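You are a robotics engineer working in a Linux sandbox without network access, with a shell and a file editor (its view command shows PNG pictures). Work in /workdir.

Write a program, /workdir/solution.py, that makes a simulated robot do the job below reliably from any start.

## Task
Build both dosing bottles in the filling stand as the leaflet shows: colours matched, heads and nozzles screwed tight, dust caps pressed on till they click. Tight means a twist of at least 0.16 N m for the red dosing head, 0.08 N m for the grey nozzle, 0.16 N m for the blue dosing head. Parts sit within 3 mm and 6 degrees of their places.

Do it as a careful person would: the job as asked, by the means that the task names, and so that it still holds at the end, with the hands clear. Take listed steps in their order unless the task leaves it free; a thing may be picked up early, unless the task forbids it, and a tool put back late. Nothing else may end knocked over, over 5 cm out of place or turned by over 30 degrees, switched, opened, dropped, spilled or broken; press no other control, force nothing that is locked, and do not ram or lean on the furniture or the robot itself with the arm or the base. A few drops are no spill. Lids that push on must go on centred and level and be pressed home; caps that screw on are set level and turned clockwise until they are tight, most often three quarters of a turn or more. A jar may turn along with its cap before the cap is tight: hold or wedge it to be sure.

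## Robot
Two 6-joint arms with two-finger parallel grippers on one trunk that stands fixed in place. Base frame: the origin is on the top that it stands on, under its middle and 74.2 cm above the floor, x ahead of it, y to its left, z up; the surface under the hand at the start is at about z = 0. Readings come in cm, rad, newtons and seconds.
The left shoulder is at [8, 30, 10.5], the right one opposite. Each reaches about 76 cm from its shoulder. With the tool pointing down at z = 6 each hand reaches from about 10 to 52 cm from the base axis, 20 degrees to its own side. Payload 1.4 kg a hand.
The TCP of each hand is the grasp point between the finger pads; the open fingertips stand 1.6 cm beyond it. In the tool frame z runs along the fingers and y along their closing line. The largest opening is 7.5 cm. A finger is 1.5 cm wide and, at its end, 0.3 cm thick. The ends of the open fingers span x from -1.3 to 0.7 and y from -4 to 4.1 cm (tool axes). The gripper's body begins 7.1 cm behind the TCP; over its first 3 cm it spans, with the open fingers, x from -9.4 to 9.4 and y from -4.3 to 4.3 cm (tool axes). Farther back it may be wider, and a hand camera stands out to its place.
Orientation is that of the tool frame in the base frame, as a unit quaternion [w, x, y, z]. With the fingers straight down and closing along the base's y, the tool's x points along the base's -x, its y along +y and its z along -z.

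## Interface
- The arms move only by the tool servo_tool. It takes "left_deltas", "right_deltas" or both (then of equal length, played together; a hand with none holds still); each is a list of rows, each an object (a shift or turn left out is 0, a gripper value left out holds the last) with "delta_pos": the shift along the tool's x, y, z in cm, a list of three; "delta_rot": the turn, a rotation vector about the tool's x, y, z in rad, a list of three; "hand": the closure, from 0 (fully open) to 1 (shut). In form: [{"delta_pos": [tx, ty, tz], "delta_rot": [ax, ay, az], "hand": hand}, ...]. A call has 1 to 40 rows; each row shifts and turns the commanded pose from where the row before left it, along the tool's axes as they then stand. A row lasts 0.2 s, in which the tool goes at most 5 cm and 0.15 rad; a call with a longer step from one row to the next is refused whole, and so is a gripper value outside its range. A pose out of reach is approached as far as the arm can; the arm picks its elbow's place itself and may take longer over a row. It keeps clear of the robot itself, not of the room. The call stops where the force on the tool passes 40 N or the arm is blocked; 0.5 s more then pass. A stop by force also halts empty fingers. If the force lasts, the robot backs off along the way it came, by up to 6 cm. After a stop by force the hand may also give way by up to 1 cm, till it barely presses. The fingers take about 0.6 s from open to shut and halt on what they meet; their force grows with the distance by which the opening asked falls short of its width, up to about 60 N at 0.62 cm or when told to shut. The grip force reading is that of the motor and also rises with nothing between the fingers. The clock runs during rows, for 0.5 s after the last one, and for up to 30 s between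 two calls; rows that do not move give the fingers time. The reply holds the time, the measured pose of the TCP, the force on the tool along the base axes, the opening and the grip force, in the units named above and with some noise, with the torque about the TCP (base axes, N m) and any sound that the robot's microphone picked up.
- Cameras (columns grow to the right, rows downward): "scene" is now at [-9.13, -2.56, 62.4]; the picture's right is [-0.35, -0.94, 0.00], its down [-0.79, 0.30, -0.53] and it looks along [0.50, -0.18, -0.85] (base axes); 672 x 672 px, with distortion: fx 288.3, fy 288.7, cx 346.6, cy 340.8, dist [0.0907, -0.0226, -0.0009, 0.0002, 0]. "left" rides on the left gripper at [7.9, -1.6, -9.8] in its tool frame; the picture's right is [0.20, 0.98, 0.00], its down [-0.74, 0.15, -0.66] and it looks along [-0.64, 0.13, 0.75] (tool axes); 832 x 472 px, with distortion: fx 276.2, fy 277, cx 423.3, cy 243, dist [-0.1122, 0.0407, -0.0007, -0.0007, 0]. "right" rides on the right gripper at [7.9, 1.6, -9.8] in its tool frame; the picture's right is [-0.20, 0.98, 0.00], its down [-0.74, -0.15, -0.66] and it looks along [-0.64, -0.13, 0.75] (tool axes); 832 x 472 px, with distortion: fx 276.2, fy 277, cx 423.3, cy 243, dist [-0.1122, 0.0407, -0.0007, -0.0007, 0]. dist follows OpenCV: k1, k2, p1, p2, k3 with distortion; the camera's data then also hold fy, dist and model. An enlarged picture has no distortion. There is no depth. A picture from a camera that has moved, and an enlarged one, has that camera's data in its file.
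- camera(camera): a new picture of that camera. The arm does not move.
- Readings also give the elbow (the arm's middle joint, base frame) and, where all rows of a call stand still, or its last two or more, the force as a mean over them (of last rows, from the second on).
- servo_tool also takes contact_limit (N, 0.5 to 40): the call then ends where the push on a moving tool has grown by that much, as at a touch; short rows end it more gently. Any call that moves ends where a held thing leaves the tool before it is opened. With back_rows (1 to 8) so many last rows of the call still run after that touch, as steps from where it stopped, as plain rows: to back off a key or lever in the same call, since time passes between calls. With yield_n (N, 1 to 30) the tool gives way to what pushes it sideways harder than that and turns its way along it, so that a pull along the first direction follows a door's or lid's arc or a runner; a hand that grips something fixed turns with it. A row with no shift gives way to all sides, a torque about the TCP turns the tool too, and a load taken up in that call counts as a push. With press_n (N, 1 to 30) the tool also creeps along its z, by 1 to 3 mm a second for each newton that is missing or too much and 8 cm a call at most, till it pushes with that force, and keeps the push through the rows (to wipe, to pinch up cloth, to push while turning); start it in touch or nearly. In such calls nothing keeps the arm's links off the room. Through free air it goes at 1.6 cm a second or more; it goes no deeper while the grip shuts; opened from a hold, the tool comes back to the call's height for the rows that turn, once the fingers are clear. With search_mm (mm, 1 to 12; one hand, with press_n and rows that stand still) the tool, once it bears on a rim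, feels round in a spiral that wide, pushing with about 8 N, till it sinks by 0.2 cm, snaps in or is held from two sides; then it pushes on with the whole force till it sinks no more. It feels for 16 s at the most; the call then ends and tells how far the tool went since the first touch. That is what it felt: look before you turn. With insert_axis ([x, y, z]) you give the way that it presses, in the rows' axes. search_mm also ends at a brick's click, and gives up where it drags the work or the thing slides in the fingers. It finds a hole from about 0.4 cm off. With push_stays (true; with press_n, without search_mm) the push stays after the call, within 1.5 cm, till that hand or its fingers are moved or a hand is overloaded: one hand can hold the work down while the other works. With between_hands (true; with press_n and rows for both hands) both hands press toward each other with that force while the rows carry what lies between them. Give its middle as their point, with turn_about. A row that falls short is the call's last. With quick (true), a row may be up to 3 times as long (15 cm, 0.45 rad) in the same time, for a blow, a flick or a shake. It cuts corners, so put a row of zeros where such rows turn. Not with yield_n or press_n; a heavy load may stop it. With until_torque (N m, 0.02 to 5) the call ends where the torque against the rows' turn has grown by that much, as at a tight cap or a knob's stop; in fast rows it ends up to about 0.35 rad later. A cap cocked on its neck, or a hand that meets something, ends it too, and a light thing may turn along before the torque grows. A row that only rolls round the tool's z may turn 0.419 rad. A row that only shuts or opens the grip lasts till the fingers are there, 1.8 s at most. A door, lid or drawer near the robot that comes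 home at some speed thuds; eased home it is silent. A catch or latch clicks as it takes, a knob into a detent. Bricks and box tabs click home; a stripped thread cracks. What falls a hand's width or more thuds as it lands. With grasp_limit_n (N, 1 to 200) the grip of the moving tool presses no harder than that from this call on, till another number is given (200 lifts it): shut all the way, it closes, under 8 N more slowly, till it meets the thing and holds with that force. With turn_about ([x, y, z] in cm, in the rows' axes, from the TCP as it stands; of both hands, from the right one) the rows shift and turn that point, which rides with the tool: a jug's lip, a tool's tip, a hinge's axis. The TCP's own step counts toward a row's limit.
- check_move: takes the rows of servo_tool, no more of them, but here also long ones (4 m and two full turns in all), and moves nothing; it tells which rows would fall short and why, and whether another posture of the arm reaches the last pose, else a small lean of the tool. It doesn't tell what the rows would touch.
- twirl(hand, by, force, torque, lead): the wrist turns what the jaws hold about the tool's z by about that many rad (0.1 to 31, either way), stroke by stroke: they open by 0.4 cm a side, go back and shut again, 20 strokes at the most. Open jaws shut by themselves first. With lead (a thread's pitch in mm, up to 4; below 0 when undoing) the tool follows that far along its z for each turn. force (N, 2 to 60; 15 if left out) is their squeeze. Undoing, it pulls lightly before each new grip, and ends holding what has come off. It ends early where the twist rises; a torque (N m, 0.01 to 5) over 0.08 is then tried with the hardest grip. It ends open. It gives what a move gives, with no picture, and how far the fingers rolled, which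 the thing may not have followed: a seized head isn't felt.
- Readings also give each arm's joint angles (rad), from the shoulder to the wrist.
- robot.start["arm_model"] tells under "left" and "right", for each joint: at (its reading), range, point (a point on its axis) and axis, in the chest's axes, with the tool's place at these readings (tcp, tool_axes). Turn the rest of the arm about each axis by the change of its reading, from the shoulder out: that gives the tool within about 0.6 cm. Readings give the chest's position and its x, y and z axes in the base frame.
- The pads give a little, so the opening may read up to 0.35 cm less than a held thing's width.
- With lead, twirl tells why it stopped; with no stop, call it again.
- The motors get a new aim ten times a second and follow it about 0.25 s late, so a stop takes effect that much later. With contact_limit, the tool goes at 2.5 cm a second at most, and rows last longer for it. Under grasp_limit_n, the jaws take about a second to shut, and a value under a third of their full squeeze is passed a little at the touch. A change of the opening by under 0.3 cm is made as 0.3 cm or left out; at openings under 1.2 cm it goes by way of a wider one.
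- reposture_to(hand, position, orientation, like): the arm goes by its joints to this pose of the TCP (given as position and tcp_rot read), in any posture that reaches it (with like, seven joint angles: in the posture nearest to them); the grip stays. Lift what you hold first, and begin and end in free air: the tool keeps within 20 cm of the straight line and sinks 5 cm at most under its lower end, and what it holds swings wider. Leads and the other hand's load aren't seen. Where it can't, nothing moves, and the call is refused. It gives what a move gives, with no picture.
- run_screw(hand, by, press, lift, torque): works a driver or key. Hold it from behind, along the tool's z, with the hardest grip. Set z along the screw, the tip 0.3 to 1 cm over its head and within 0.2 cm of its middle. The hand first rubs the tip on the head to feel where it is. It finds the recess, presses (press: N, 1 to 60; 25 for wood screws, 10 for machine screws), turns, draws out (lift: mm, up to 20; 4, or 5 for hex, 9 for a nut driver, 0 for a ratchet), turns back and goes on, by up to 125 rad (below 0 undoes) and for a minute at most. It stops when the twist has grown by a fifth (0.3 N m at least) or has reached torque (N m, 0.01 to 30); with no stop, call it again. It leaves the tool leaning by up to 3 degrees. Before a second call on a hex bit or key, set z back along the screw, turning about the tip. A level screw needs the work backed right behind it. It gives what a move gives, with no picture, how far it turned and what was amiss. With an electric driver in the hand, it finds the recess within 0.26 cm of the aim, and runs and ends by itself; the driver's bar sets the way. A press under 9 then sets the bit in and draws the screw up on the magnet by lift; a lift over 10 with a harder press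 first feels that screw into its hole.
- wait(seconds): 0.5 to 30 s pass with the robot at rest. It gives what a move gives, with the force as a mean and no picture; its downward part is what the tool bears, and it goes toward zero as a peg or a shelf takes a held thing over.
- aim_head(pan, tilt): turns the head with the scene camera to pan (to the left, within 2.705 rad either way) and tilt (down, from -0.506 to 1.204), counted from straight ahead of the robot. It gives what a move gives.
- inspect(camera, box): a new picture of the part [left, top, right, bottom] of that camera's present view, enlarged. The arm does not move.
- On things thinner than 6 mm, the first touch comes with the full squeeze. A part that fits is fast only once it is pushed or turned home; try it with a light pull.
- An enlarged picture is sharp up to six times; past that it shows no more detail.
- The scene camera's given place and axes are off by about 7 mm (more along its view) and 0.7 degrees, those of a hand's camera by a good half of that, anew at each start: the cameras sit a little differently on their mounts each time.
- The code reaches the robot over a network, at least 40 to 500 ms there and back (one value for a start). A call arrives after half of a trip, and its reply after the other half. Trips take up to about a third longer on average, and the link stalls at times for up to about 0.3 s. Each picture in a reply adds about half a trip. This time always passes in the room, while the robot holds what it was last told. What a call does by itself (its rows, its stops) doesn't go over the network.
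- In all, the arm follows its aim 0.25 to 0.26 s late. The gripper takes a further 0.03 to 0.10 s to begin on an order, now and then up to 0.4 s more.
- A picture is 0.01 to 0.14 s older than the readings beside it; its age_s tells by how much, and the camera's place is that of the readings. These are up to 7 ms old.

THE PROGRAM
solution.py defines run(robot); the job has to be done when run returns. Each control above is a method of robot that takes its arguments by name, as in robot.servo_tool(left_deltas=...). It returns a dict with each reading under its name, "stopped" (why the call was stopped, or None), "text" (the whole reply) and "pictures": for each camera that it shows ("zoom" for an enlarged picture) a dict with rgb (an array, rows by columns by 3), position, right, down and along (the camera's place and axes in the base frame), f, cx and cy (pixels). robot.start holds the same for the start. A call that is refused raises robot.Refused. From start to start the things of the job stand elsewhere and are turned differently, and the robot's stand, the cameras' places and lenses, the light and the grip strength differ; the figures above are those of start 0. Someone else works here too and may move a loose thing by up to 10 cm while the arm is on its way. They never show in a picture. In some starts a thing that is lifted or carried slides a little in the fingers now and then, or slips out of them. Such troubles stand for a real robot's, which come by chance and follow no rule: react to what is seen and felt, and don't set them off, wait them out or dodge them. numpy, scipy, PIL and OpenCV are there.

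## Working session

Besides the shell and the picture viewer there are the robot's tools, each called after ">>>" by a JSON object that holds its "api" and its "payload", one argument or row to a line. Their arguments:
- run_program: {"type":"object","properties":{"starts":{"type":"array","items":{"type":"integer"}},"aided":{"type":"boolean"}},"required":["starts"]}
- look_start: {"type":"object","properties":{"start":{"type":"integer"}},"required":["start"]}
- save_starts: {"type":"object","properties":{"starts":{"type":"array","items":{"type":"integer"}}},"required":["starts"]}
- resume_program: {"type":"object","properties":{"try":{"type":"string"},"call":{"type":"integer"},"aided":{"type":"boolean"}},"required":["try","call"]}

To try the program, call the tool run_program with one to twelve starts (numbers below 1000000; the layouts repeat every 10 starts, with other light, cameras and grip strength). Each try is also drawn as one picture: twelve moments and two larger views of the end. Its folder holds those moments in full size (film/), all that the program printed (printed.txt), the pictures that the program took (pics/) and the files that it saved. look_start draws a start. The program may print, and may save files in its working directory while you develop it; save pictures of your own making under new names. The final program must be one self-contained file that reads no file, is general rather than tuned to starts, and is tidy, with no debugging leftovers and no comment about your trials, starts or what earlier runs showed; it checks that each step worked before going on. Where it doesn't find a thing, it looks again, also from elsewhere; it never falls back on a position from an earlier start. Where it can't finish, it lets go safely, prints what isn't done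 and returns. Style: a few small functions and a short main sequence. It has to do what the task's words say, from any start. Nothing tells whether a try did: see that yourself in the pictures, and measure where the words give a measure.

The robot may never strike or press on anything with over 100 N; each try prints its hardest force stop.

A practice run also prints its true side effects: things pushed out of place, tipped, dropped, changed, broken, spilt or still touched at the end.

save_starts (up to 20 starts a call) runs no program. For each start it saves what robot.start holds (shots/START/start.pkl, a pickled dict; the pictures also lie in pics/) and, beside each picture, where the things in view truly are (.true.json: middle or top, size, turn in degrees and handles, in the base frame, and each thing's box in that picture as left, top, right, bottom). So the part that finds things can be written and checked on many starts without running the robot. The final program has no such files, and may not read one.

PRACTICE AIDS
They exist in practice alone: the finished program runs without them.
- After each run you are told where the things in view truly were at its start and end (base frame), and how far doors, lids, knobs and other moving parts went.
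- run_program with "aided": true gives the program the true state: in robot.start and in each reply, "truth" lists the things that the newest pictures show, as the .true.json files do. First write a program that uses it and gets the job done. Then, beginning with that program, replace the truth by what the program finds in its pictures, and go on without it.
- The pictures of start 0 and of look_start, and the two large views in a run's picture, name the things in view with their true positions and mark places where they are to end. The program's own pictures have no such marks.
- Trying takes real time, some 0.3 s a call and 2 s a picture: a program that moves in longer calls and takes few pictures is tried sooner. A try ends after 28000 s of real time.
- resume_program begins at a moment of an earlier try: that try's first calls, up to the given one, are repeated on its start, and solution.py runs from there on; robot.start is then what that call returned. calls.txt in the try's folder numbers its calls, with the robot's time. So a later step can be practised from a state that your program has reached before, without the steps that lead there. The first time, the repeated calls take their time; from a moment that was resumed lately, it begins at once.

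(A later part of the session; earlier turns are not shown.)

>>> {"api": "run_program", "payload": {
  "starts": [200,201,202,203,204,205,206,207,208,209,210,211]
}}

```text
start 200: the program ran to its end; ended at 1678 s after 1124 calls; force stops 0; side effects: none; picture: runs/050_start200/film.png
truly, at the start (base frame, cm): filling stand middle [23.2, -17.7, 1.4], turned -76.0 degrees; iron oxide bottle middle [17.3, 16.9, 5.0], turned -91.0 degrees; pin guide middle [10.5, 4.9, 1.5], turned -91.0 degrees; dosing pin middle [17.4, 10.9, 3.0], turned -91.0 degrees; hanger collar middle [10.7, 16.9, 0.8], turned -91.0 degrees; cobalt oxide bottle middle [23.9, -55.3, 5.0], turned -88.0 degrees; pin guide middle [16.9, -43.6, 1.5], turned -88.0 degrees; dosing pin middle [23.9, -49.4, 3.0], turned -88.0 degrees; hanger collar middle [17.3, -55.6, 0.8], turned -88.0 degrees; red dosing head middle [17.1, -1.1, 3.1], turned 89.0 degrees; grey nozzle middle [10.5, -1.1, 1.7], turned 89.0 degrees; red dust cap middle [10.6, 10.9, 2.5], turned 89.0 degrees; blue dosing head middle [23.3, -37.4, 3.1], turned 92.0 degrees; grey nozzle middle [16.7, -37.6, 1.7], turned 92.0 degrees; blue dust cap middle [17.1, -49.6, 2.5], turned 92.0 degrees; towel middle [32.5, 38.2, 1.7], its own corners [[28.6, 30.9, 0.1], [24.9, 40.5, 0.1], [29.6, 52.8, 0.1], [45.9, 35.1, 0.1]], 34% lying open
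truly, at the end (base frame, cm): filling stand middle [23.2, -17.7, 1.4], turned -76.0 degrees; iron oxide bottle middle [22.0, -12.2, 5.4], turned 25.0 degrees; hanger collar middle [22.0, -12.2, 11.2], turned 114.0 degrees; cobalt oxide bottle middle [24.5, -23.2, 5.4], turned -35.0 degrees; hanger collar middle [24.5, -23.2, 11.2], turned -119.0 degrees; red dosing head middle [22.0, -12.2, 11.5], turned -148.0 degrees; red dust cap middle [22.0, -12.2, 13.8], turned 55.0 degrees; blue dosing head middle [24.5, -23.2, 11.5], turned 121.0 degrees; blue dust cap middle [24.5, -23.2, 13.8], turned 177.0 degrees; beige head tray middle [20.4, -46.5, 1.0], turned -88.0 degrees; towel middle [32.5, 38.2, 1.7], its own corners [[28.6, 30.9, 0.1], [24.9, 40.5, 0.1], [29.6, 52.8, 0.1], [45.9, 35.1, 0.1]], 34% lying open; blue lab t-shirt middle [23.5, -97.1, 3.9], its own corners (two of the hem, then the upper outer ends) [[37.1, -101.5, 0.0], [23.5, -98.9, -0.1], [32.1, -89.4, 0.1], [30.5, -105.0, -0.1]], the middle of its top edge [9.5, -96.2, 0.7], 13% lying open; dosing bottle leaflet middle [46.2, -27.6, 13.3], turned -73.0 degrees

start 201: the program ran to its end; ended at 1765 s after 1163 calls; force stops 0; side effects: none; picture: runs/050_start201/film.png
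truly, at the start (base frame, cm): filling stand middle [17.4, 1.5, 1.4], turned -111.0 degrees; iron oxide bottle middle [23.7, 38.0, 5.0], turned -87.0 degrees; pin guide middle [17.8, 25.6, 1.5], turned -87.0 degrees; dosing pin middle [24.3, 32.0, 3.0], turned -87.0 degrees; hanger collar middle [17.1, 37.6, 0.8], turned -87.0 degrees; cobalt oxide bottle middle [22.3, -34.3, 5.0], turned -90.0 degrees; pin guide middle [15.7, -22.2, 1.5], turned -90.0 degrees; dosing pin middle [22.5, -28.3, 3.0], turned -90.0 degrees; red dosing head middle [24.7, 20.0, 3.1], turned 93.0 degrees; grey nozzle middle [18.2, 19.7, 1.7], turned 93.0 degrees; red dust cap middle [17.5, 31.6, 2.5], turned 93.0 degrees; blue dosing head middle [22.4, -16.3, 3.1], turned 90.0 degrees; grey nozzle middle [15.8, -16.2, 1.7], turned 90.0 degrees; blue dust cap middle [15.7, -28.2, 2.5], turned 90.0 degrees; grey head tray middle [21.0, 28.8, 1.0], turned -87.0 degrees; beige head tray middle [19.1, -25.2, 1.0], turned -90.0 degrees
truly, at the end (base frame, cm): filling stand middle [17.4, 1.5, 1.4], turned -111.0 degrees; iron oxide bottle middle [19.4, 6.8, 5.4], turned -94.0 degrees; hanger collar middle [19.5, 6.8, 11.2], turned 10.0 degrees; cobalt oxide bottle middle [15.4, -3.7, 5.4], turned 72.0 degrees; hanger collar middle [15.5, -3.7, 11.2], turned -70.0 degrees; red dosing head middle [19.4, 6.8, 11.5], turned 138.0 degrees; red dust cap middle [19.4, 6.8, 13.8], turned -3.0 degrees; blue dosing head middle [15.4, -3.7, 11.5], turned -172.0 degrees; grey nozzle middle [15.4, -3.7, 14.3], turned 5.0 degrees; blue dust cap middle [15.4, -3.7, 13.8], turned -180.0 degrees; blue lab t-shirt middle [23.5, -77.1, 3.9], its own corners (two of the hem, then the upper outer ends)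 [[37.1, -81.5, 0.0], [23.5, -78.9, -0.1], [32.1, -69.4, 0.1], [30.5, -85.0, -0.1]], the middle of its top edge [9.5, -76.2, 0.7], 13% lying open; towel middle [32.5, 58.2, 1.7], its own corners [[28.6, 50.9, 0.1], [24.9, 60.5, 0.1], [29.6, 72.8, 0.1], [45.9, 55.1, 0.1]], 34% lying open; grey head tray middle [21.0, 28.8, 1.0], turned -87.0 degrees; beige head tray middle [19.2, -25.3, 1.0], turned -90.0 degrees

start 202: the program ran to its end; ended at 1673 s after 990 calls; force stops 0; side effects: none; picture: runs/050_start202/film.png
truly, at the start (base frame, cm): filling stand middle [23.7, -39.5, 1.4], turned -78.0 degrees; iron oxide bottle middle [21.8, -2.6, 5.0], turned -85.0 degrees; pin guide middle [16.3, -15.1, 1.5], turned -85.0 degrees; dosing pin middle [22.5, -8.5, 3.0], turned -85.0 degrees; hanger collar middle [15.2, -3.2, 0.8], turned -85.0 degrees; cobalt oxide bottle middle [18.9, -76.1, 5.0], turned -93.0 degrees; pin guide middle [12.9, -63.8, 1.5], turned -93.0 degrees; dosing pin middle [19.4, -70.2, 3.0], turned -93.0 degrees; hanger collar middle [12.3, -75.8, 0.8], turned -93.0 degrees; red dosing head middle [23.4, -20.5, 3.1], turned 95.0 degrees; grey nozzle middle [16.8, -21.1, 1.7], turned 95.0 degrees; red dust cap middle [15.8, -9.1, 2.5], turned 95.0 degrees; blue dosing head middle [19.8, -58.2, 3.1], turned 87.0 degrees; grey nozzle middle [13.2, -57.8, 1.7], turned 87.0 degrees; blue dust cap middle [12.6, -69.8, 2.5], turned 87.0 degrees; towel middle [32.5, 18.2, 1.7], its own corners [[28.6, 10.9, 0.1], [24.9, 20.5, 0.1], [29.6, 32.8, 0.1], [45.9, 15.1, 0.1]], 34% lying open
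truly, at the end (base frame, cm): filling stand middle [23.7, -39.5, 1.4], turned -78.0 degrees; iron oxide bottle middle [22.5, -34.0, 5.4], turned -57.0 degrees; hanger collar middle [22.5, -34.0, 11.2], turned 77.0 degrees; cobalt oxide bottle middle [24.8, -45.1, 5.4], turned 22.0 degrees; hanger collar middle [24.8, -45.0, 11.2], turned -160.0 degrees; red dosing head middle [22.5, -34.0, 11.5], turned 162.0 degrees; red dust cap middle [22.5, -34.0, 13.8], turned 18.0 degrees; blue dosing head middle [24.8, -45.1, 11.5], turned -169.0 degrees; blue dust cap middle [24.8, -45.1, 13.8], turned 129.0 degrees; beige head tray middle [16.1, -67.0, 1.0], turned -93.0 degrees; dosing bottle leaflet middle [47.5, -32.4, 13.3], turned -93.0 degrees

start 203: the program ran to its end; ended at 1554 s after 959 calls; force stops 0; side effects: none; picture: runs/050_start203/film.png
truly, at the start (base frame, cm): filling stand middle [21.6, -38.4, 1.4], turned -122.0 degrees; iron oxide bottle middle [21.0, -2.6, 5.0], turned -84.0 degrees; pin guide middle [15.6, -15.2, 1.5], turned -84.0 degrees; dosing pin middle [21.8, -8.6, 3.0], turned -84.0 degrees; hanger collar middle [14.5, -3.3, 0.8], turned -84.0 degrees; cobalt oxide bottle middle [19.0, -75.0, 5.0], turned -103.0 degrees; pin guide middle [15.2, -61.8, 1.5], turned -103.0 degrees; dosing pin middle [20.5, -69.2, 3.0], turned -103.0 degrees; hanger collar middle [12.6, -73.5, 0.8], turned -103.0 degrees; red dosing head middle [22.8, -20.6, 3.1], turned 96.0 degrees; grey nozzle middle [16.2, -21.2, 1.7], turned 96.0 degrees; red dust cap middle [15.0, -9.3, 2.5], turned 96.0 degrees; blue dosing head middle [23.0, -57.4, 3.1], turned 77.0 degrees; grey nozzle middle [16.5, -55.9, 1.7], turned 77.0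 degrees; blue dust cap middle [13.9, -67.7, 2.5], turned 77.0 degrees; dosing bottle leaflet middle [44.6, -28.7, 13.3], turned -90.0 degrees
truly, at the end (base frame, cm): filling stand middle [21.6, -38.4, 1.4], turned -122.0 degrees; iron oxide bottle middle [24.7, -33.7, 5.4], turned -110.0 degrees; hanger collar middle [24.7, -33.7, 11.2], turned 19.0 degrees; cobalt oxide bottle middle [18.6, -43.2, 5.4], turned -70.0 degrees; hanger collar middle [18.6, -43.2, 11.2], turned 116.0 degrees; red dosing head middle [24.7, -33.7, 11.5], turned 102.0 degrees; red dust cap middle [24.7, -33.7, 13.8], turned 20.0 degrees; blue dosing head middle [18.6, -43.2, 11.5], turned 108.0 degrees; blue dust cap middle [18.6, -43.2, 13.8], turned 110.0 degrees; beige head tray middle [17.9, -65.5, 1.0], turned -103.0 degrees; dosing bottle leaflet middle [44.6, -28.7, 13.3], turned -90.0 degrees

start 204: the program ran to its end; ended at 2025 s after 1009 calls; force stops 0; side effects: none; picture: runs/050_start204/film.png
truly, at the start (base frame, cm): filling stand middle [19.5, -36.3, 1.4], turned -101.0 degrees; iron oxide bottle middle [20.8, -1.9, 5.0], turned -89.0 degrees; pin guide middle [14.5, -14.0, 1.5], turned -89.0 degrees; dosing pin middle [21.2, -7.9, 3.0], turned -89.0 degrees; hanger collar middle [14.2, -2.0, 0.8], turned -89.0 degrees; cobalt oxide bottle middle [18.2, -74.8, 5.0], turned -97.0 degrees; pin guide middle [13.1, -62.1, 1.5], turned -97.0 degrees; dosing pin middle [19.1, -68.9, 3.0], turned -97.0 degrees; hanger collar middle [11.6, -74.0, 0.8], turned -97.0 degrees; red dosing head middle [21.3, -19.9, 3.1], turned 91.0 degrees; grey nozzle middle [14.7, -20.0, 1.7], turned 91.0 degrees; red dust cap middle [14.4, -8.0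, 2.5], turned 91.0 degrees; blue dosing head middle [20.4, -57.0, 3.1], turned 83.0 degrees; grey nozzle middle [13.8, -56.1, 1.7], turned 83.0 degrees; blue dust cap middle [12.4, -68.0, 2.5], turned 83.0 degrees; towel middle [32.5, 18.2, 1.7], its own corners [[28.6, 10.9, 0.1], [24.9, 20.5, 0.1], [29.6, 32.8, 0.1], [45.9, 15.1, 0.1]], 34% lying open
truly, at the end (base frame, cm): filling stand middle [19.5, -36.3, 1.4], turned -101.0 degrees; iron oxide bottle middle [20.5, -30.9, 5.4], turned 106.0 degrees; hanger collar middle [20.6, -30.9, 11.2], turned 61.0 degrees; cobalt oxide bottle middle [18.4, -41.8, 5.4], turned 18.0 degrees; hanger collar middle [18.4, -41.9, 11.2], turned 178.0 degrees; red dosing head middle [20.5, -30.9, 11.5], turned -9.0 degrees; red dust cap middle [20.5, -30.9, 13.8], turned 13.0 degrees; blue dosing head middle [18.4, -41.8, 11.5], turned 165.0 degrees; blue dust cap middle [18.4, -41.8, 13.8], turned 117.0 degrees; beige head tray middle [16.1, -65.5, 1.0], turned -97.0 degrees; dosing bottle leaflet middle [43.9, -40.9, 13.3], turned -97.0 degrees

start 205: the program ran to its end; ended at 1466 s after 931 calls; force stops 0; side effects: none; picture: runs/050_start205/film.png
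truly, at the start (base frame, cm): filling stand middle [23.9, -30.3, 1.4], turned -94.0 degrees; iron oxide bottle middle [17.3, 8.0, 5.0], turned -87.0 degrees; pin guide middle [11.3, -4.3, 1.5], turned -87.0 degrees; dosing pin middle [17.8, 2.0, 3.0], turned -87.0 degrees; hanger collar middle [10.7, 7.7, 0.8], turned -87.0 degrees; cobalt oxide bottle middle [21.8, -65.8, 5.0], turned -97.0 degrees; pin guide middle [16.6, -53.2, 1.5], turned -97.0 degrees; dosing pin middle [22.7, -59.9, 3.0], turned -97.0 degrees; hanger collar middle [15.3, -65.1, 0.8], turned -97.0 degrees; red dosing head middle [18.2, -10.0, 3.1], turned 93.0 degrees; grey nozzle middle [11.6, -10.3, 1.7], turned 93.0 degrees; red dust cap middle [11.0, 1.7, 2.5], turned 93.0 degrees; blue dosing head middle [23.9, -48.0, 3.1], turned 83.0 degrees; grey nozzle middle [17.3, -47.2, 1.7], turned 83.0 degrees; blue dust cap middle [16.0, -59.1, 2.5], turned 83.0 degrees; towel middle [32.5, 28.2, 1.7], its own corners [[28.6, 20.9, 0.1], [24.9, 30.5, 0.1], [29.6, 42.8, 0.1], [45.9, 25.1, 0.1]], 34% lying open
truly, at the end (base frame, cm): filling stand middle [23.9, -30.3, 1.4], turned -94.0 degrees; iron oxide bottle middle [24.3, -24.7, 5.4], turned -162.0 degrees; hanger collar middle [24.3, -24.7, 11.2], turned 91.0 degrees; cobalt oxide bottle middle [23.6, -36.0, 5.4], turned 49.0 degrees; hanger collar middle [23.6, -36.0, 11.2], turned -120.0 degrees; red dosing head middle [24.3, -24.7, 11.5], turned 32.0 degrees; red dust cap middle [24.3, -24.7, 13.8], turned 27.0 degrees; blue dosing head middle [23.6, -36.0, 11.5], turned -152.0 degrees; blue dust cap middle [23.6, -36.0, 13.8], turned 136.0 degrees; beige head tray middle [19.7, -56.5, 1.0], turned -97.0 degrees; towel middle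 [32.5, 28.2, 1.7], its own corners [[28.6, 20.9, 0.1], [24.9, 30.5, 0.1], [29.6, 42.8, 0.1], [45.9, 25.1, 0.1]], 34% lying open; dosing bottle leaflet middle [46.8, -36.5, 13.3], turned -90.0 degrees

start 206: the program ran to its end; ended at 1632 s after 960 calls; force stops 0; side effects: none; picture: runs/050_start206/film.png
truly, at the start (base frame, cm): filling stand middle [23.3, -28.9, 1.4], turned -91.0 degrees; iron oxide bottle middle [23.7, 5.9, 5.0], turned -98.0 degrees; pin guide middle [15.5, -5.1, 1.5], turned -98.0 degrees; dosing pin middle [23.1, -0.1, 3.0], turned -98.0 degrees; hanger collar middle [17.2, 6.8, 0.8], turned -98.0 degrees; cobalt oxide bottle middle [21.1, -63.5, 5.0], turned -88.0 degrees; pin guide middle [14.0, -51.8, 1.5], turned -88.0 degrees; dosing pin middle [21.0, -57.5, 3.0], turned -88.0 degrees; hanger collar middle [14.5, -63.8, 0.8], turned -88.0 degrees; red dosing head middle [21.2, -11.9, 3.1], turned 82.0 degrees; grey nozzle middle [14.6, -11.0, 1.7], turned 82.0 degrees; red dust cap middle [16.4, 0.9, 2.5], turned 82.0 degrees; blue dosing head middle [20.4, -45.5, 3.1], turned 92.0 degrees; grey nozzle middle [13.8, -45.8, 1.7], turned 92.0 degrees; blue dust cap middle [14.2, -57.8, 2.5], turned 92.0 degrees; towel middle [32.5, 28.2, 1.7], its own corners [[28.6, 20.9, 0.1], [24.9, 30.5, 0.1], [29.6, 42.8, 0.1], [45.9, 25.1, 0.1]], 34% lying open
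truly, at the end (base frame, cm): filling stand middle [23.3, -28.9, 1.4], turned -91.0 degrees; iron oxide bottle middle [23.5, -23.4, 5.4], turned -114.0 degrees; hanger collar middle [23.5, -23.4, 11.2], turned 139.0 degrees; cobalt oxide bottle middle [23.2, -34.5, 5.4], turned -163.0 degrees; hanger collar middle [23.2, -34.4, 11.2], turned 150.0 degrees; red dosing head middle [23.5, -23.4, 11.5], turned 80.0 degrees; red dust cap middle [23.5, -23.4, 13.8], turned 32.0 degrees; blue dosing head middle [23.2, -34.5, 11.5], turned 4.0 degrees; blue dust cap middle [23.2, -34.5, 13.8], turned 151.0 degrees; beige head tray middle [17.5, -54.7, 1.0], turned -88.0 degrees; towel middle [32.5, 28.2, 1.7], its own corners [[28.6, 20.9, 0.1], [24.9, 30.5, 0.1], [29.6, 42.8, 0.1], [45.9, 25.1, 0.1]], 34% lying open

start 207: the program ran to its end; ended at 1629 s after 926 calls; force stops 0; side effects: none; picture: runs/050_start207/film.png
truly, at the start (base frame, cm): filling stand middle [22.5, -39.4, 1.4], turned -88.0 degrees; iron oxide bottle middle [23.1, -1.9, 5.0], turned -87.0 degrees; pin guide middle [17.1, -14.2, 1.5], turned -87.0 degrees; dosing pin middle [23.6, -7.9, 3.0], turned -87.0 degrees; hanger collar middle [16.5, -2.2, 0.8], turned -87.0 degrees; cobalt oxide bottle middle [24.3, -73.6, 5.0], turned -88.0 degrees; pin guide middle [17.2, -61.9, 1.5], turned -88.0 degrees; dosing pin middle [24.3, -67.6, 3.0], turned -88.0 degrees; hanger collar middle [17.7, -73.9, 0.8], turned -88.0 degrees; red dosing head middle [24.0, -19.9, 3.1], turned 93.0 degrees; grey nozzle middle [17.4, -20.2, 1.7], turned 93.0 degrees; red dust cap middle [16.8, -8.2, 2.5], turned 93.0 degrees; blue dosing head middle [23.6, -55.7, 3.1], turned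 92.0 degrees; grey nozzle middle [17.0, -55.9, 1.7], turned 92.0 degrees; blue dust cap middle [17.5, -67.9, 2.5], turned 92.0 degrees; dosing bottle leaflet middle [50.3, -33.5, 13.3], turned -88.0 degrees
truly, at the end (base frame, cm): filling stand middle [22.5, -39.4, 1.4], turned -88.0 degrees; iron oxide bottle middle [22.4, -33.7, 5.4], turned -69.0 degrees; hanger collar middle [22.4, -33.7, 11.2], turned 75.0 degrees; cobalt oxide bottle middle [22.6, -45.1, 5.4], turned 74.0 degrees; hanger collar middle [22.6, -45.1, 11.2], turned -138.0 degrees; red dosing head middle [22.4, -33.7, 11.5], turned 155.0 degrees; red dust cap middle [22.4, -33.7, 13.8], turned 18.0 degrees; blue dosing head middle [22.6, -45.1, 11.5], turned -132.0 degrees; blue dust cap middle [22.6, -45.1, 13.8], turned 124.0 degrees; beige head tray middle [20.7, -64.8, 1.0], turned -88.0 degrees; dosing bottle leaflet middle [50.3, -33.5, 13.3], turned -88.0 degrees

start 208: the program ran to its end; ended at 1538 s after 989 calls; force stops 0; side effects: none; picture: runs/050_start208/film.png
truly, at the start (base frame, cm): filling stand middle [20.1, -37.6, 1.4], turned -85.0 degrees; iron oxide bottle middle [20.0, -1.3, 5.0], turned -84.0 degrees; pin guide middle [14.6, -13.9, 1.5], turned -84.0 degrees; dosing pin middle [20.8, -7.2, 3.0], turned -84.0 degrees; hanger collar middle [13.4, -1.9, 0.8], turned -84.0 degrees; cobalt oxide bottle middle [16.6, -72.2, 5.0], turned -90.0 degrees; pin guide middle [9.9, -60.3, 1.5], turned -90.0 degrees; dosing pin middle [16.7, -66.2, 3.0], turned -90.0 degrees; hanger collar middle [10.0, -72.3, 0.8], turned -90.0 degrees; red dosing head middle [21.8, -19.2, 3.1], turned 96.0 degrees; grey nozzle middle [15.2, -19.8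, 1.7], turned 96.0 degrees; red dust cap middle [14.0, -7.9, 2.5], turned 96.0 degrees; blue dosing head middle [16.4, -54.2, 3.1], turned 90.0 degrees; grey nozzle middle [9.8, -54.3, 1.7], turned 90.0 degrees; blue dust cap middle [9.9, -66.3, 2.5], turned 90.0 degrees; dosing bottle leaflet middle [46.6, -31.8, 13.3], turned -100.0 degrees
truly, at the end (base frame, cm): filling stand middle [20.1, -37.6, 1.4], turned -85.0 degrees; iron oxide bottle middle [19.7, -32.1, 5.4], turned -32.0 degrees; hanger collar middle [19.7, -32.1, 11.2], turned 118.0 degrees; cobalt oxide bottle middle [20.6, -43.3, 5.4], turned -39.0 degrees; hanger collar middle [20.6, -43.3, 11.2], turned -160.0 degrees; red dosing head middle [19.7, -32.1, 11.5], turned -161.0 degrees; red dust cap middle [19.7, -32.1, 13.8], turned 17.0 degrees; blue dosing head middle [20.6, -43.3, 11.5], turned 132.0 degrees; blue dust cap middle [20.6, -43.3, 13.8], turned 131.0 degrees; beige head tray middle [13.3, -63.3, 1.0], turned -89.0 degrees; dosing bottle leaflet middle [46.6, -31.8, 13.3], turned -100.0 degrees

start 209: the program ran to its end; ended at 1540 s after 929 calls; force stops 0; side effects: none; picture: runs/050_start209/film.png
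truly, at the start (base frame, cm): filling stand middle [24.2, -36.5, 1.4], turned -115.0 degrees; iron oxide bottle middle [21.0, -1.9, 5.0], turned -88.0 degrees; pin guide middle [14.7, -14.0, 1.5], turned -88.0 degrees; dosing pin middle [21.4, -7.9, 3.0], turned -88.0 degrees; hanger collar middle [14.4, -2.0, 0.8], turned -88.0 degrees; cobalt oxide bottle middle [18.6, -74.9, 5.0], turned -102.0 degrees; pin guide middle [14.6, -61.8, 1.5], turned -102.0 degrees; dosing pin middle [20.0, -69.0, 3.0], turned -102.0 degrees; hanger collar middle [12.2, -73.5, 0.8], turned -102.0 degrees; red dosing head middle [21.5, -19.8, 3.1], turned 92.0 degrees; grey nozzle middle [14.9, -20.0, 1.7], turned 92.0 degrees; red dust cap middle [14.6, -8.0, 2.5], turned 92.0 degrees; blue dosing head middle [22.3, -57.2, 3.1], turned 78.0 degrees; grey nozzle middle [15.8, -55.9, 1.7], turned 78.0 degrees; blue dust cap middle [13.4, -67.7, 2.5], turned 78.0 degrees; dosing bottle leaflet middle [46.4, -32.1, 13.3], turned -93.0 degrees
truly, at the end (base frame, cm): filling stand middle [24.2, -36.5, 1.4], turned -115.0 degrees; iron oxide bottle middle [26.6, -31.5, 5.4], turned -104.0 degrees; hanger collar middle [26.5, -31.5, 11.2], turned 23.0 degrees; cobalt oxide bottle middle [21.8, -41.7, 5.4], turned 72.0 degrees; hanger collar middle [21.8, -41.7, 11.2], turned -140.0 degrees; red dosing head middle [26.6, -31.5, 11.5], turned 113.0 degrees; red dust cap middle [26.6, -31.5, 13.8], turned 14.0 degrees; blue dosing head middle [21.8, -41.7, 11.5], turned -123.0 degrees; blue dust cap middle [21.8, -41.7, 13.8], turned 120.0 degrees; beige head tray middle [17.3, -65.4, 1.0], turned -102.0 degrees; dosing bottle leaflet middle [46.4, -32.1, 13.3], turned -93.0 degrees

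start 210: the program ran to its end; ended at 1552 s after 1152 calls; force stops 0; side effects: none; picture: runs/050_start210/film.png
truly, at the start (base frame, cm): filling stand middle [23.2, -17.7, 1.4], turned -76.0 degrees; iron oxide bottle middle [17.3, 16.9, 5.0], turned -91.0 degrees; pin guide middle [10.5, 4.9, 1.5], turned -91.0 degrees; dosing pin middle [17.4, 10.9, 3.0], turned -91.0 degrees; hanger collar middle [10.7, 16.9, 0.8], turned -91.0 degrees; cobalt oxide bottle middle [23.9, -55.3, 5.0], turned -88.0 degrees; pin guide middle [16.9, -43.6, 1.5], turned -88.0 degrees; dosing pin middle [23.9, -49.4, 3.0], turned -88.0 degrees; hanger collar middle [17.3, -55.6, 0.8], turned -88.0 degrees; red dosing head middle [17.1, -1.1, 3.1], turned 89.0 degrees; grey nozzle middle [10.5, -1.1, 1.7], turned 89.0 degrees; red dust cap middle [10.6, 10.9, 2.5], turned 89.0 degrees; blue dosing head middle [23.3, -37.4, 3.1], turned 92.0 degrees; grey nozzle middle [16.7, -37.6, 1.7], turned 92.0 degrees; blue dust cap middle [17.1, -49.6, 2.5], turned 92.0 degrees; towel middle [32.5, 38.2, 1.7], its own corners [[28.6, 30.9, 0.1], [24.9, 40.5, 0.1], [29.6, 52.8, 0.1], [45.9, 35.1, 0.1]], 34% lying open
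truly, at the end (base frame, cm): filling stand middle [23.2, -17.7, 1.4], turned -76.0 degrees; iron oxide bottle middle [21.9, -12.3, 5.4], turned -10.0 degrees; hanger collar middle [21.9, -12.3, 11.2], turned 83.0 degrees; cobalt oxide bottle middle [24.5, -23.1, 5.4], turned 59.0 degrees; hanger collar middle [24.6, -23.2, 11.2], turned -67.0 degrees; red dosing head middle [21.9, -12.3, 11.5], turned 177.0 degrees; red dust cap middle [21.9, -12.3, 13.8], turned 54.0 degrees; blue dosing head middle [24.5, -23.1, 11.5], turned -146.0 degrees; blue dust cap middle [24.5, -23.1, 13.8], turned 177.0 degrees; beige head tray middle [20.4, -46.5, 1.0], turned -88.0 degrees; towel middle [32.5, 38.2, 1.7], its own corners [[28.6, 30.9, 0.1], [24.9, 40.5, 0.1], [29.6, 52.8, 0.1], [45.9, 35.1, 0.1]], 34% lying open; blue lab t-shirt middle [23.5, -97.1, 3.9], its own corners (two of the hem, then the upper outer ends) [[37.1, -101.5, 0.0], [23.5, -98.9, -0.1], [32.1, -89.4, 0.1], [30.5, -105.0, -0.1]], the middle of its top edge [9.5, -96.2, 0.7], 13% lying open; dosing bottle leaflet middle [46.2, -27.6, 13.3], turned -73.0 degrees

start 211: the program ran to its end; ended at 2350 s after 1290 calls; force stops 0; side effects: none; picture: runs/050_start211/film.png
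truly, at the start (base frame, cm): filling stand middle [17.4, 1.5, 1.4], turned -111.0 degrees; iron oxide bottle middle [23.7, 38.0, 5.0], turned -87.0 degrees; pin guide middle [17.8, 25.6, 1.5], turned -87.0 degrees; dosing pin middle [24.3, 32.0, 3.0], turned -87.0 degrees; hanger collar middle [17.1, 37.6, 0.8], turned -87.0 degrees; cobalt oxide bottle middle [22.3, -34.3, 5.0], turned -90.0 degrees; pin guide middle [15.7, -22.2, 1.5], turned -90.0 degrees; dosing pin middle [22.5, -28.3, 3.0], turned -90.0 degrees; red dosing head middle [24.7, 20.0, 3.1], turned 93.0 degrees; grey nozzle middle [18.2, 19.7, 1.7], turned 93.0 degrees; red dust cap middle [17.5, 31.6, 2.5], turned 93.0 degrees; blue dosing head middle [22.4, -16.3, 3.1], turned 90.0 degrees; grey nozzle middle [15.8, -16.2, 1.7], turned 90.0 degrees; blue dust cap middle [15.7, -28.2, 2.5], turned 90.0 degrees; grey head tray middle [21.0, 28.8, 1.0], turned -87.0 degrees; beige head tray middle [19.1, -25.2, 1.0], turned -90.0 degrees
truly, at the end (base frame, cm): filling stand middle [17.4, 1.5, 1.4], turned -111.0 degrees; iron oxide bottle middle [19.4, 6.8, 5.4], turned -139.0 degrees; hanger collar middle [19.5, 6.7, 11.2], turned 14.0 degrees; cobalt oxide bottle middle [15.4, -3.7, 5.4], turned 24.0 degrees; hanger collar middle [15.4, -3.7, 11.2], turned -159.0 degrees; red dosing head middle [19.4, 6.8, 11.5], turned 93.0 degrees; red dust cap middle [19.4, 6.8, 13.8], turned -4.0 degrees; blue dosing head middle [15.4, -3.7, 11.5], turned 140.0 degrees; grey nozzle middle [15.4, -3.7, 14.3], turned -41.0 degrees; blue dust cap middle [15.4, -3.7, 13.8], turned -179.0 degrees; towel middle [32.5, 58.2, 1.7], its own corners [[28.6, 50.9, 0.1], [24.9, 60.5, 0.1], [29.6, 72.8, 0.1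], [45.9, 55.1, 0.1]], 34% lying open; blue lab t-shirt middle [23.5, -77.1, 3.9], its own corners (two of the hem, then the upper outer ends) [[37.1, -81.5, 0.0], [23.5, -78.9, -0.1], [32.1, -69.4, 0.1], [30.5, -85.0, -0.1]], the middle of its top edge [9.5, -76.2, 0.7], 13% lying open; grey head tray middle [21.0, 28.8, 1.0], turned -87.0 degrees; beige head tray middle [19.1, -25.2, 1.0], turned -90.0 degrees
red bottle: the guide is not where it was
```

```bash
cd /workdir && md5sum solution.py && ls runs | tail -15 && cat tmp/fin.py && python3 tmp/fin.py 'runs/050*'
```

```text
51e0a51979079533045eaf3649602513  solution.py
048_start196
048_start198
049_start197
050_start200
050_start201
050_start202
050_start203
050_start204
050_start205
050_start206
050_start207
050_start208
050_start209
050_start210
050_start211
# first against last film frame, for each run of a batch
import glob,sys,numpy as np
from PIL import Image, ImageDraw
runs=sorted(glob.glob(sys.argv[1])); W=Image.new('RGB',(1600,400*((len(runs)+3)//4)))
for i,r in enumerate(runs):
    fs=sorted(glob.glob(r+'/film/*'))
    a,b=(np.array(Image.open(f).convert('L').resize((400,400))) for f in (fs[0],fs[-1]))
    im=Image.fromarray(np.dstack([a,b,b])); ImageDraw.Draw(im).text((5,5),r[-8:],fill=(255,255,0)); W.paste(im,((i%4)*400,(i//4)*400))
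W.save('tmp/m.png')
```

View /workdir/tmp/m.png

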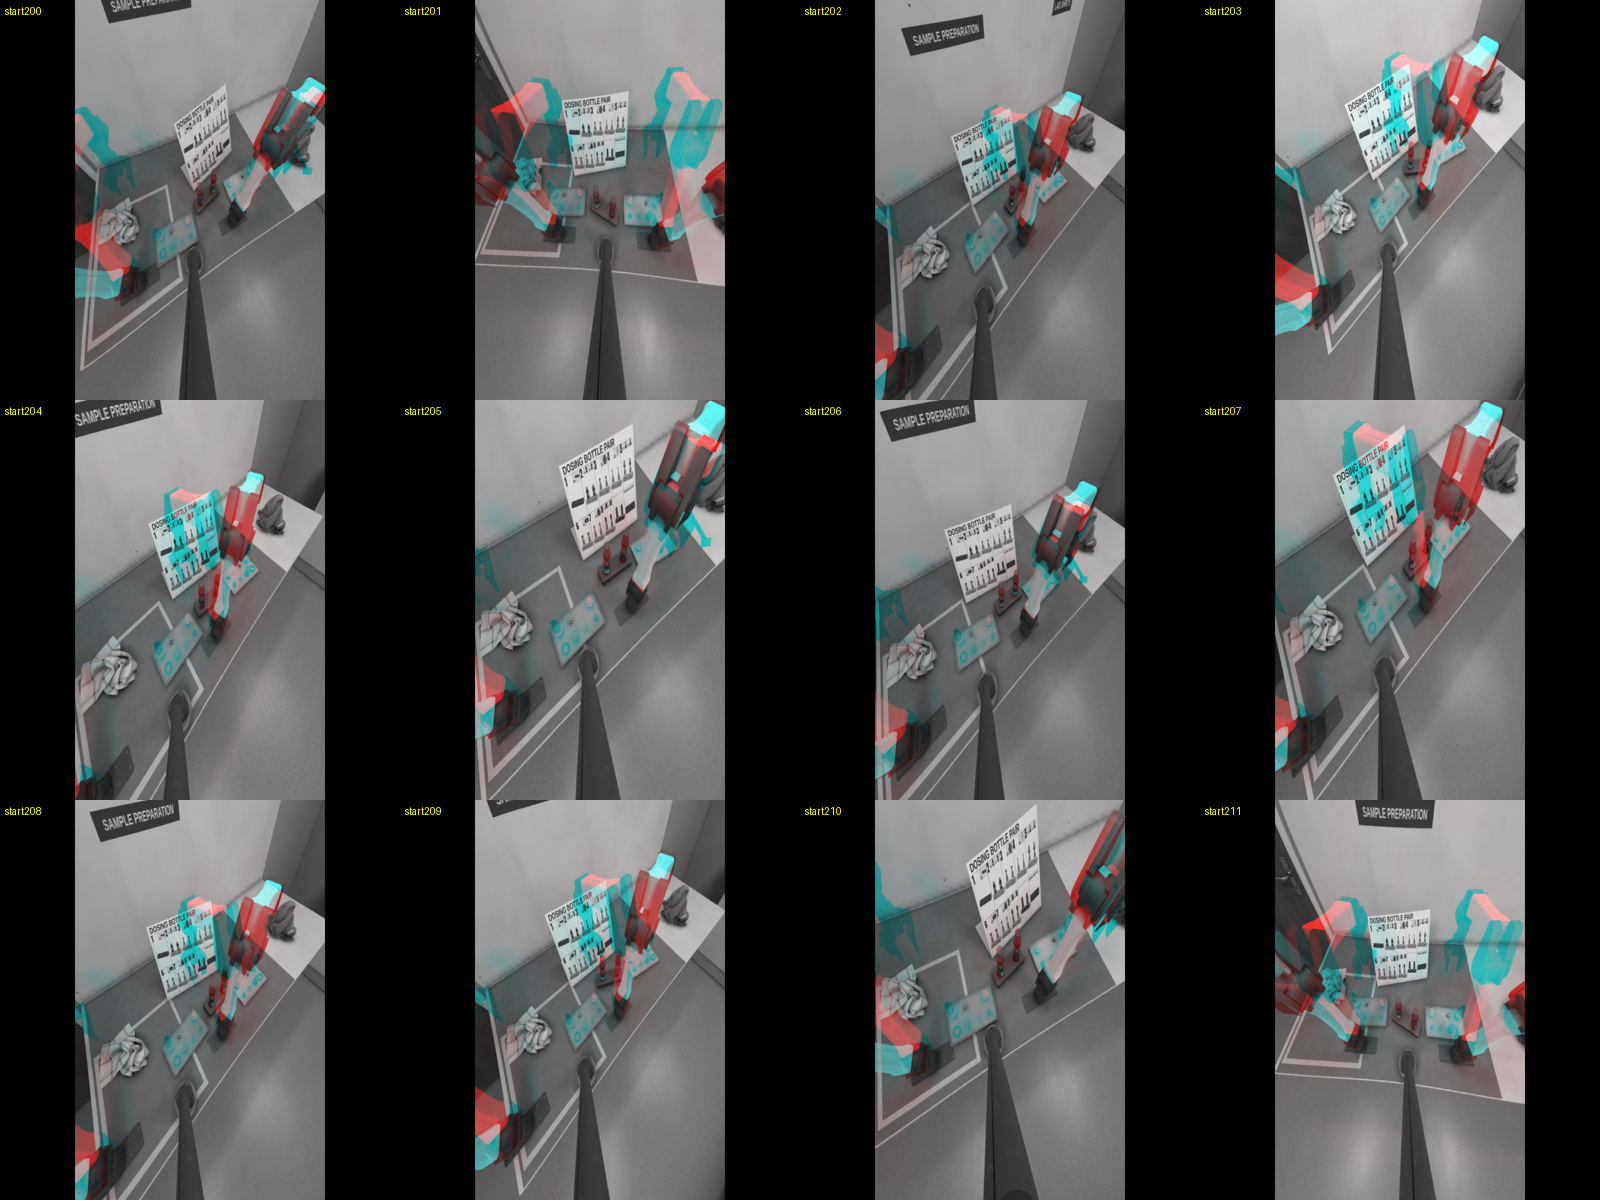

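```bash
cd /workdir && ls runs/050_start211 runs/050_start211/film && for r in runs/050*; do echo == $r; cat $r/printed.txt; done
```

```text
runs/050_start211:
calls.txt
film
film.png
pics
printed.txt
solution.py

runs/050_start211/film:
00_0s.png
01_53s.png
02_129s.png
03_204s.png
04_331s.png
05_518s.png
06_797s.png
07_984s.png
08_1219s.png
09_1500s.png
10_1944s.png
11_2350s.png
== runs/050_start200
== runs/050_start201
== runs/050_start202
== runs/050_start203
== runs/050_start204
== runs/050_start205
== runs/050_start206
== runs/050_start207
== runs/050_start208
== runs/050_start209
== runs/050_start210
== runs/050_start211
red bottle: the guide is not where it was
```

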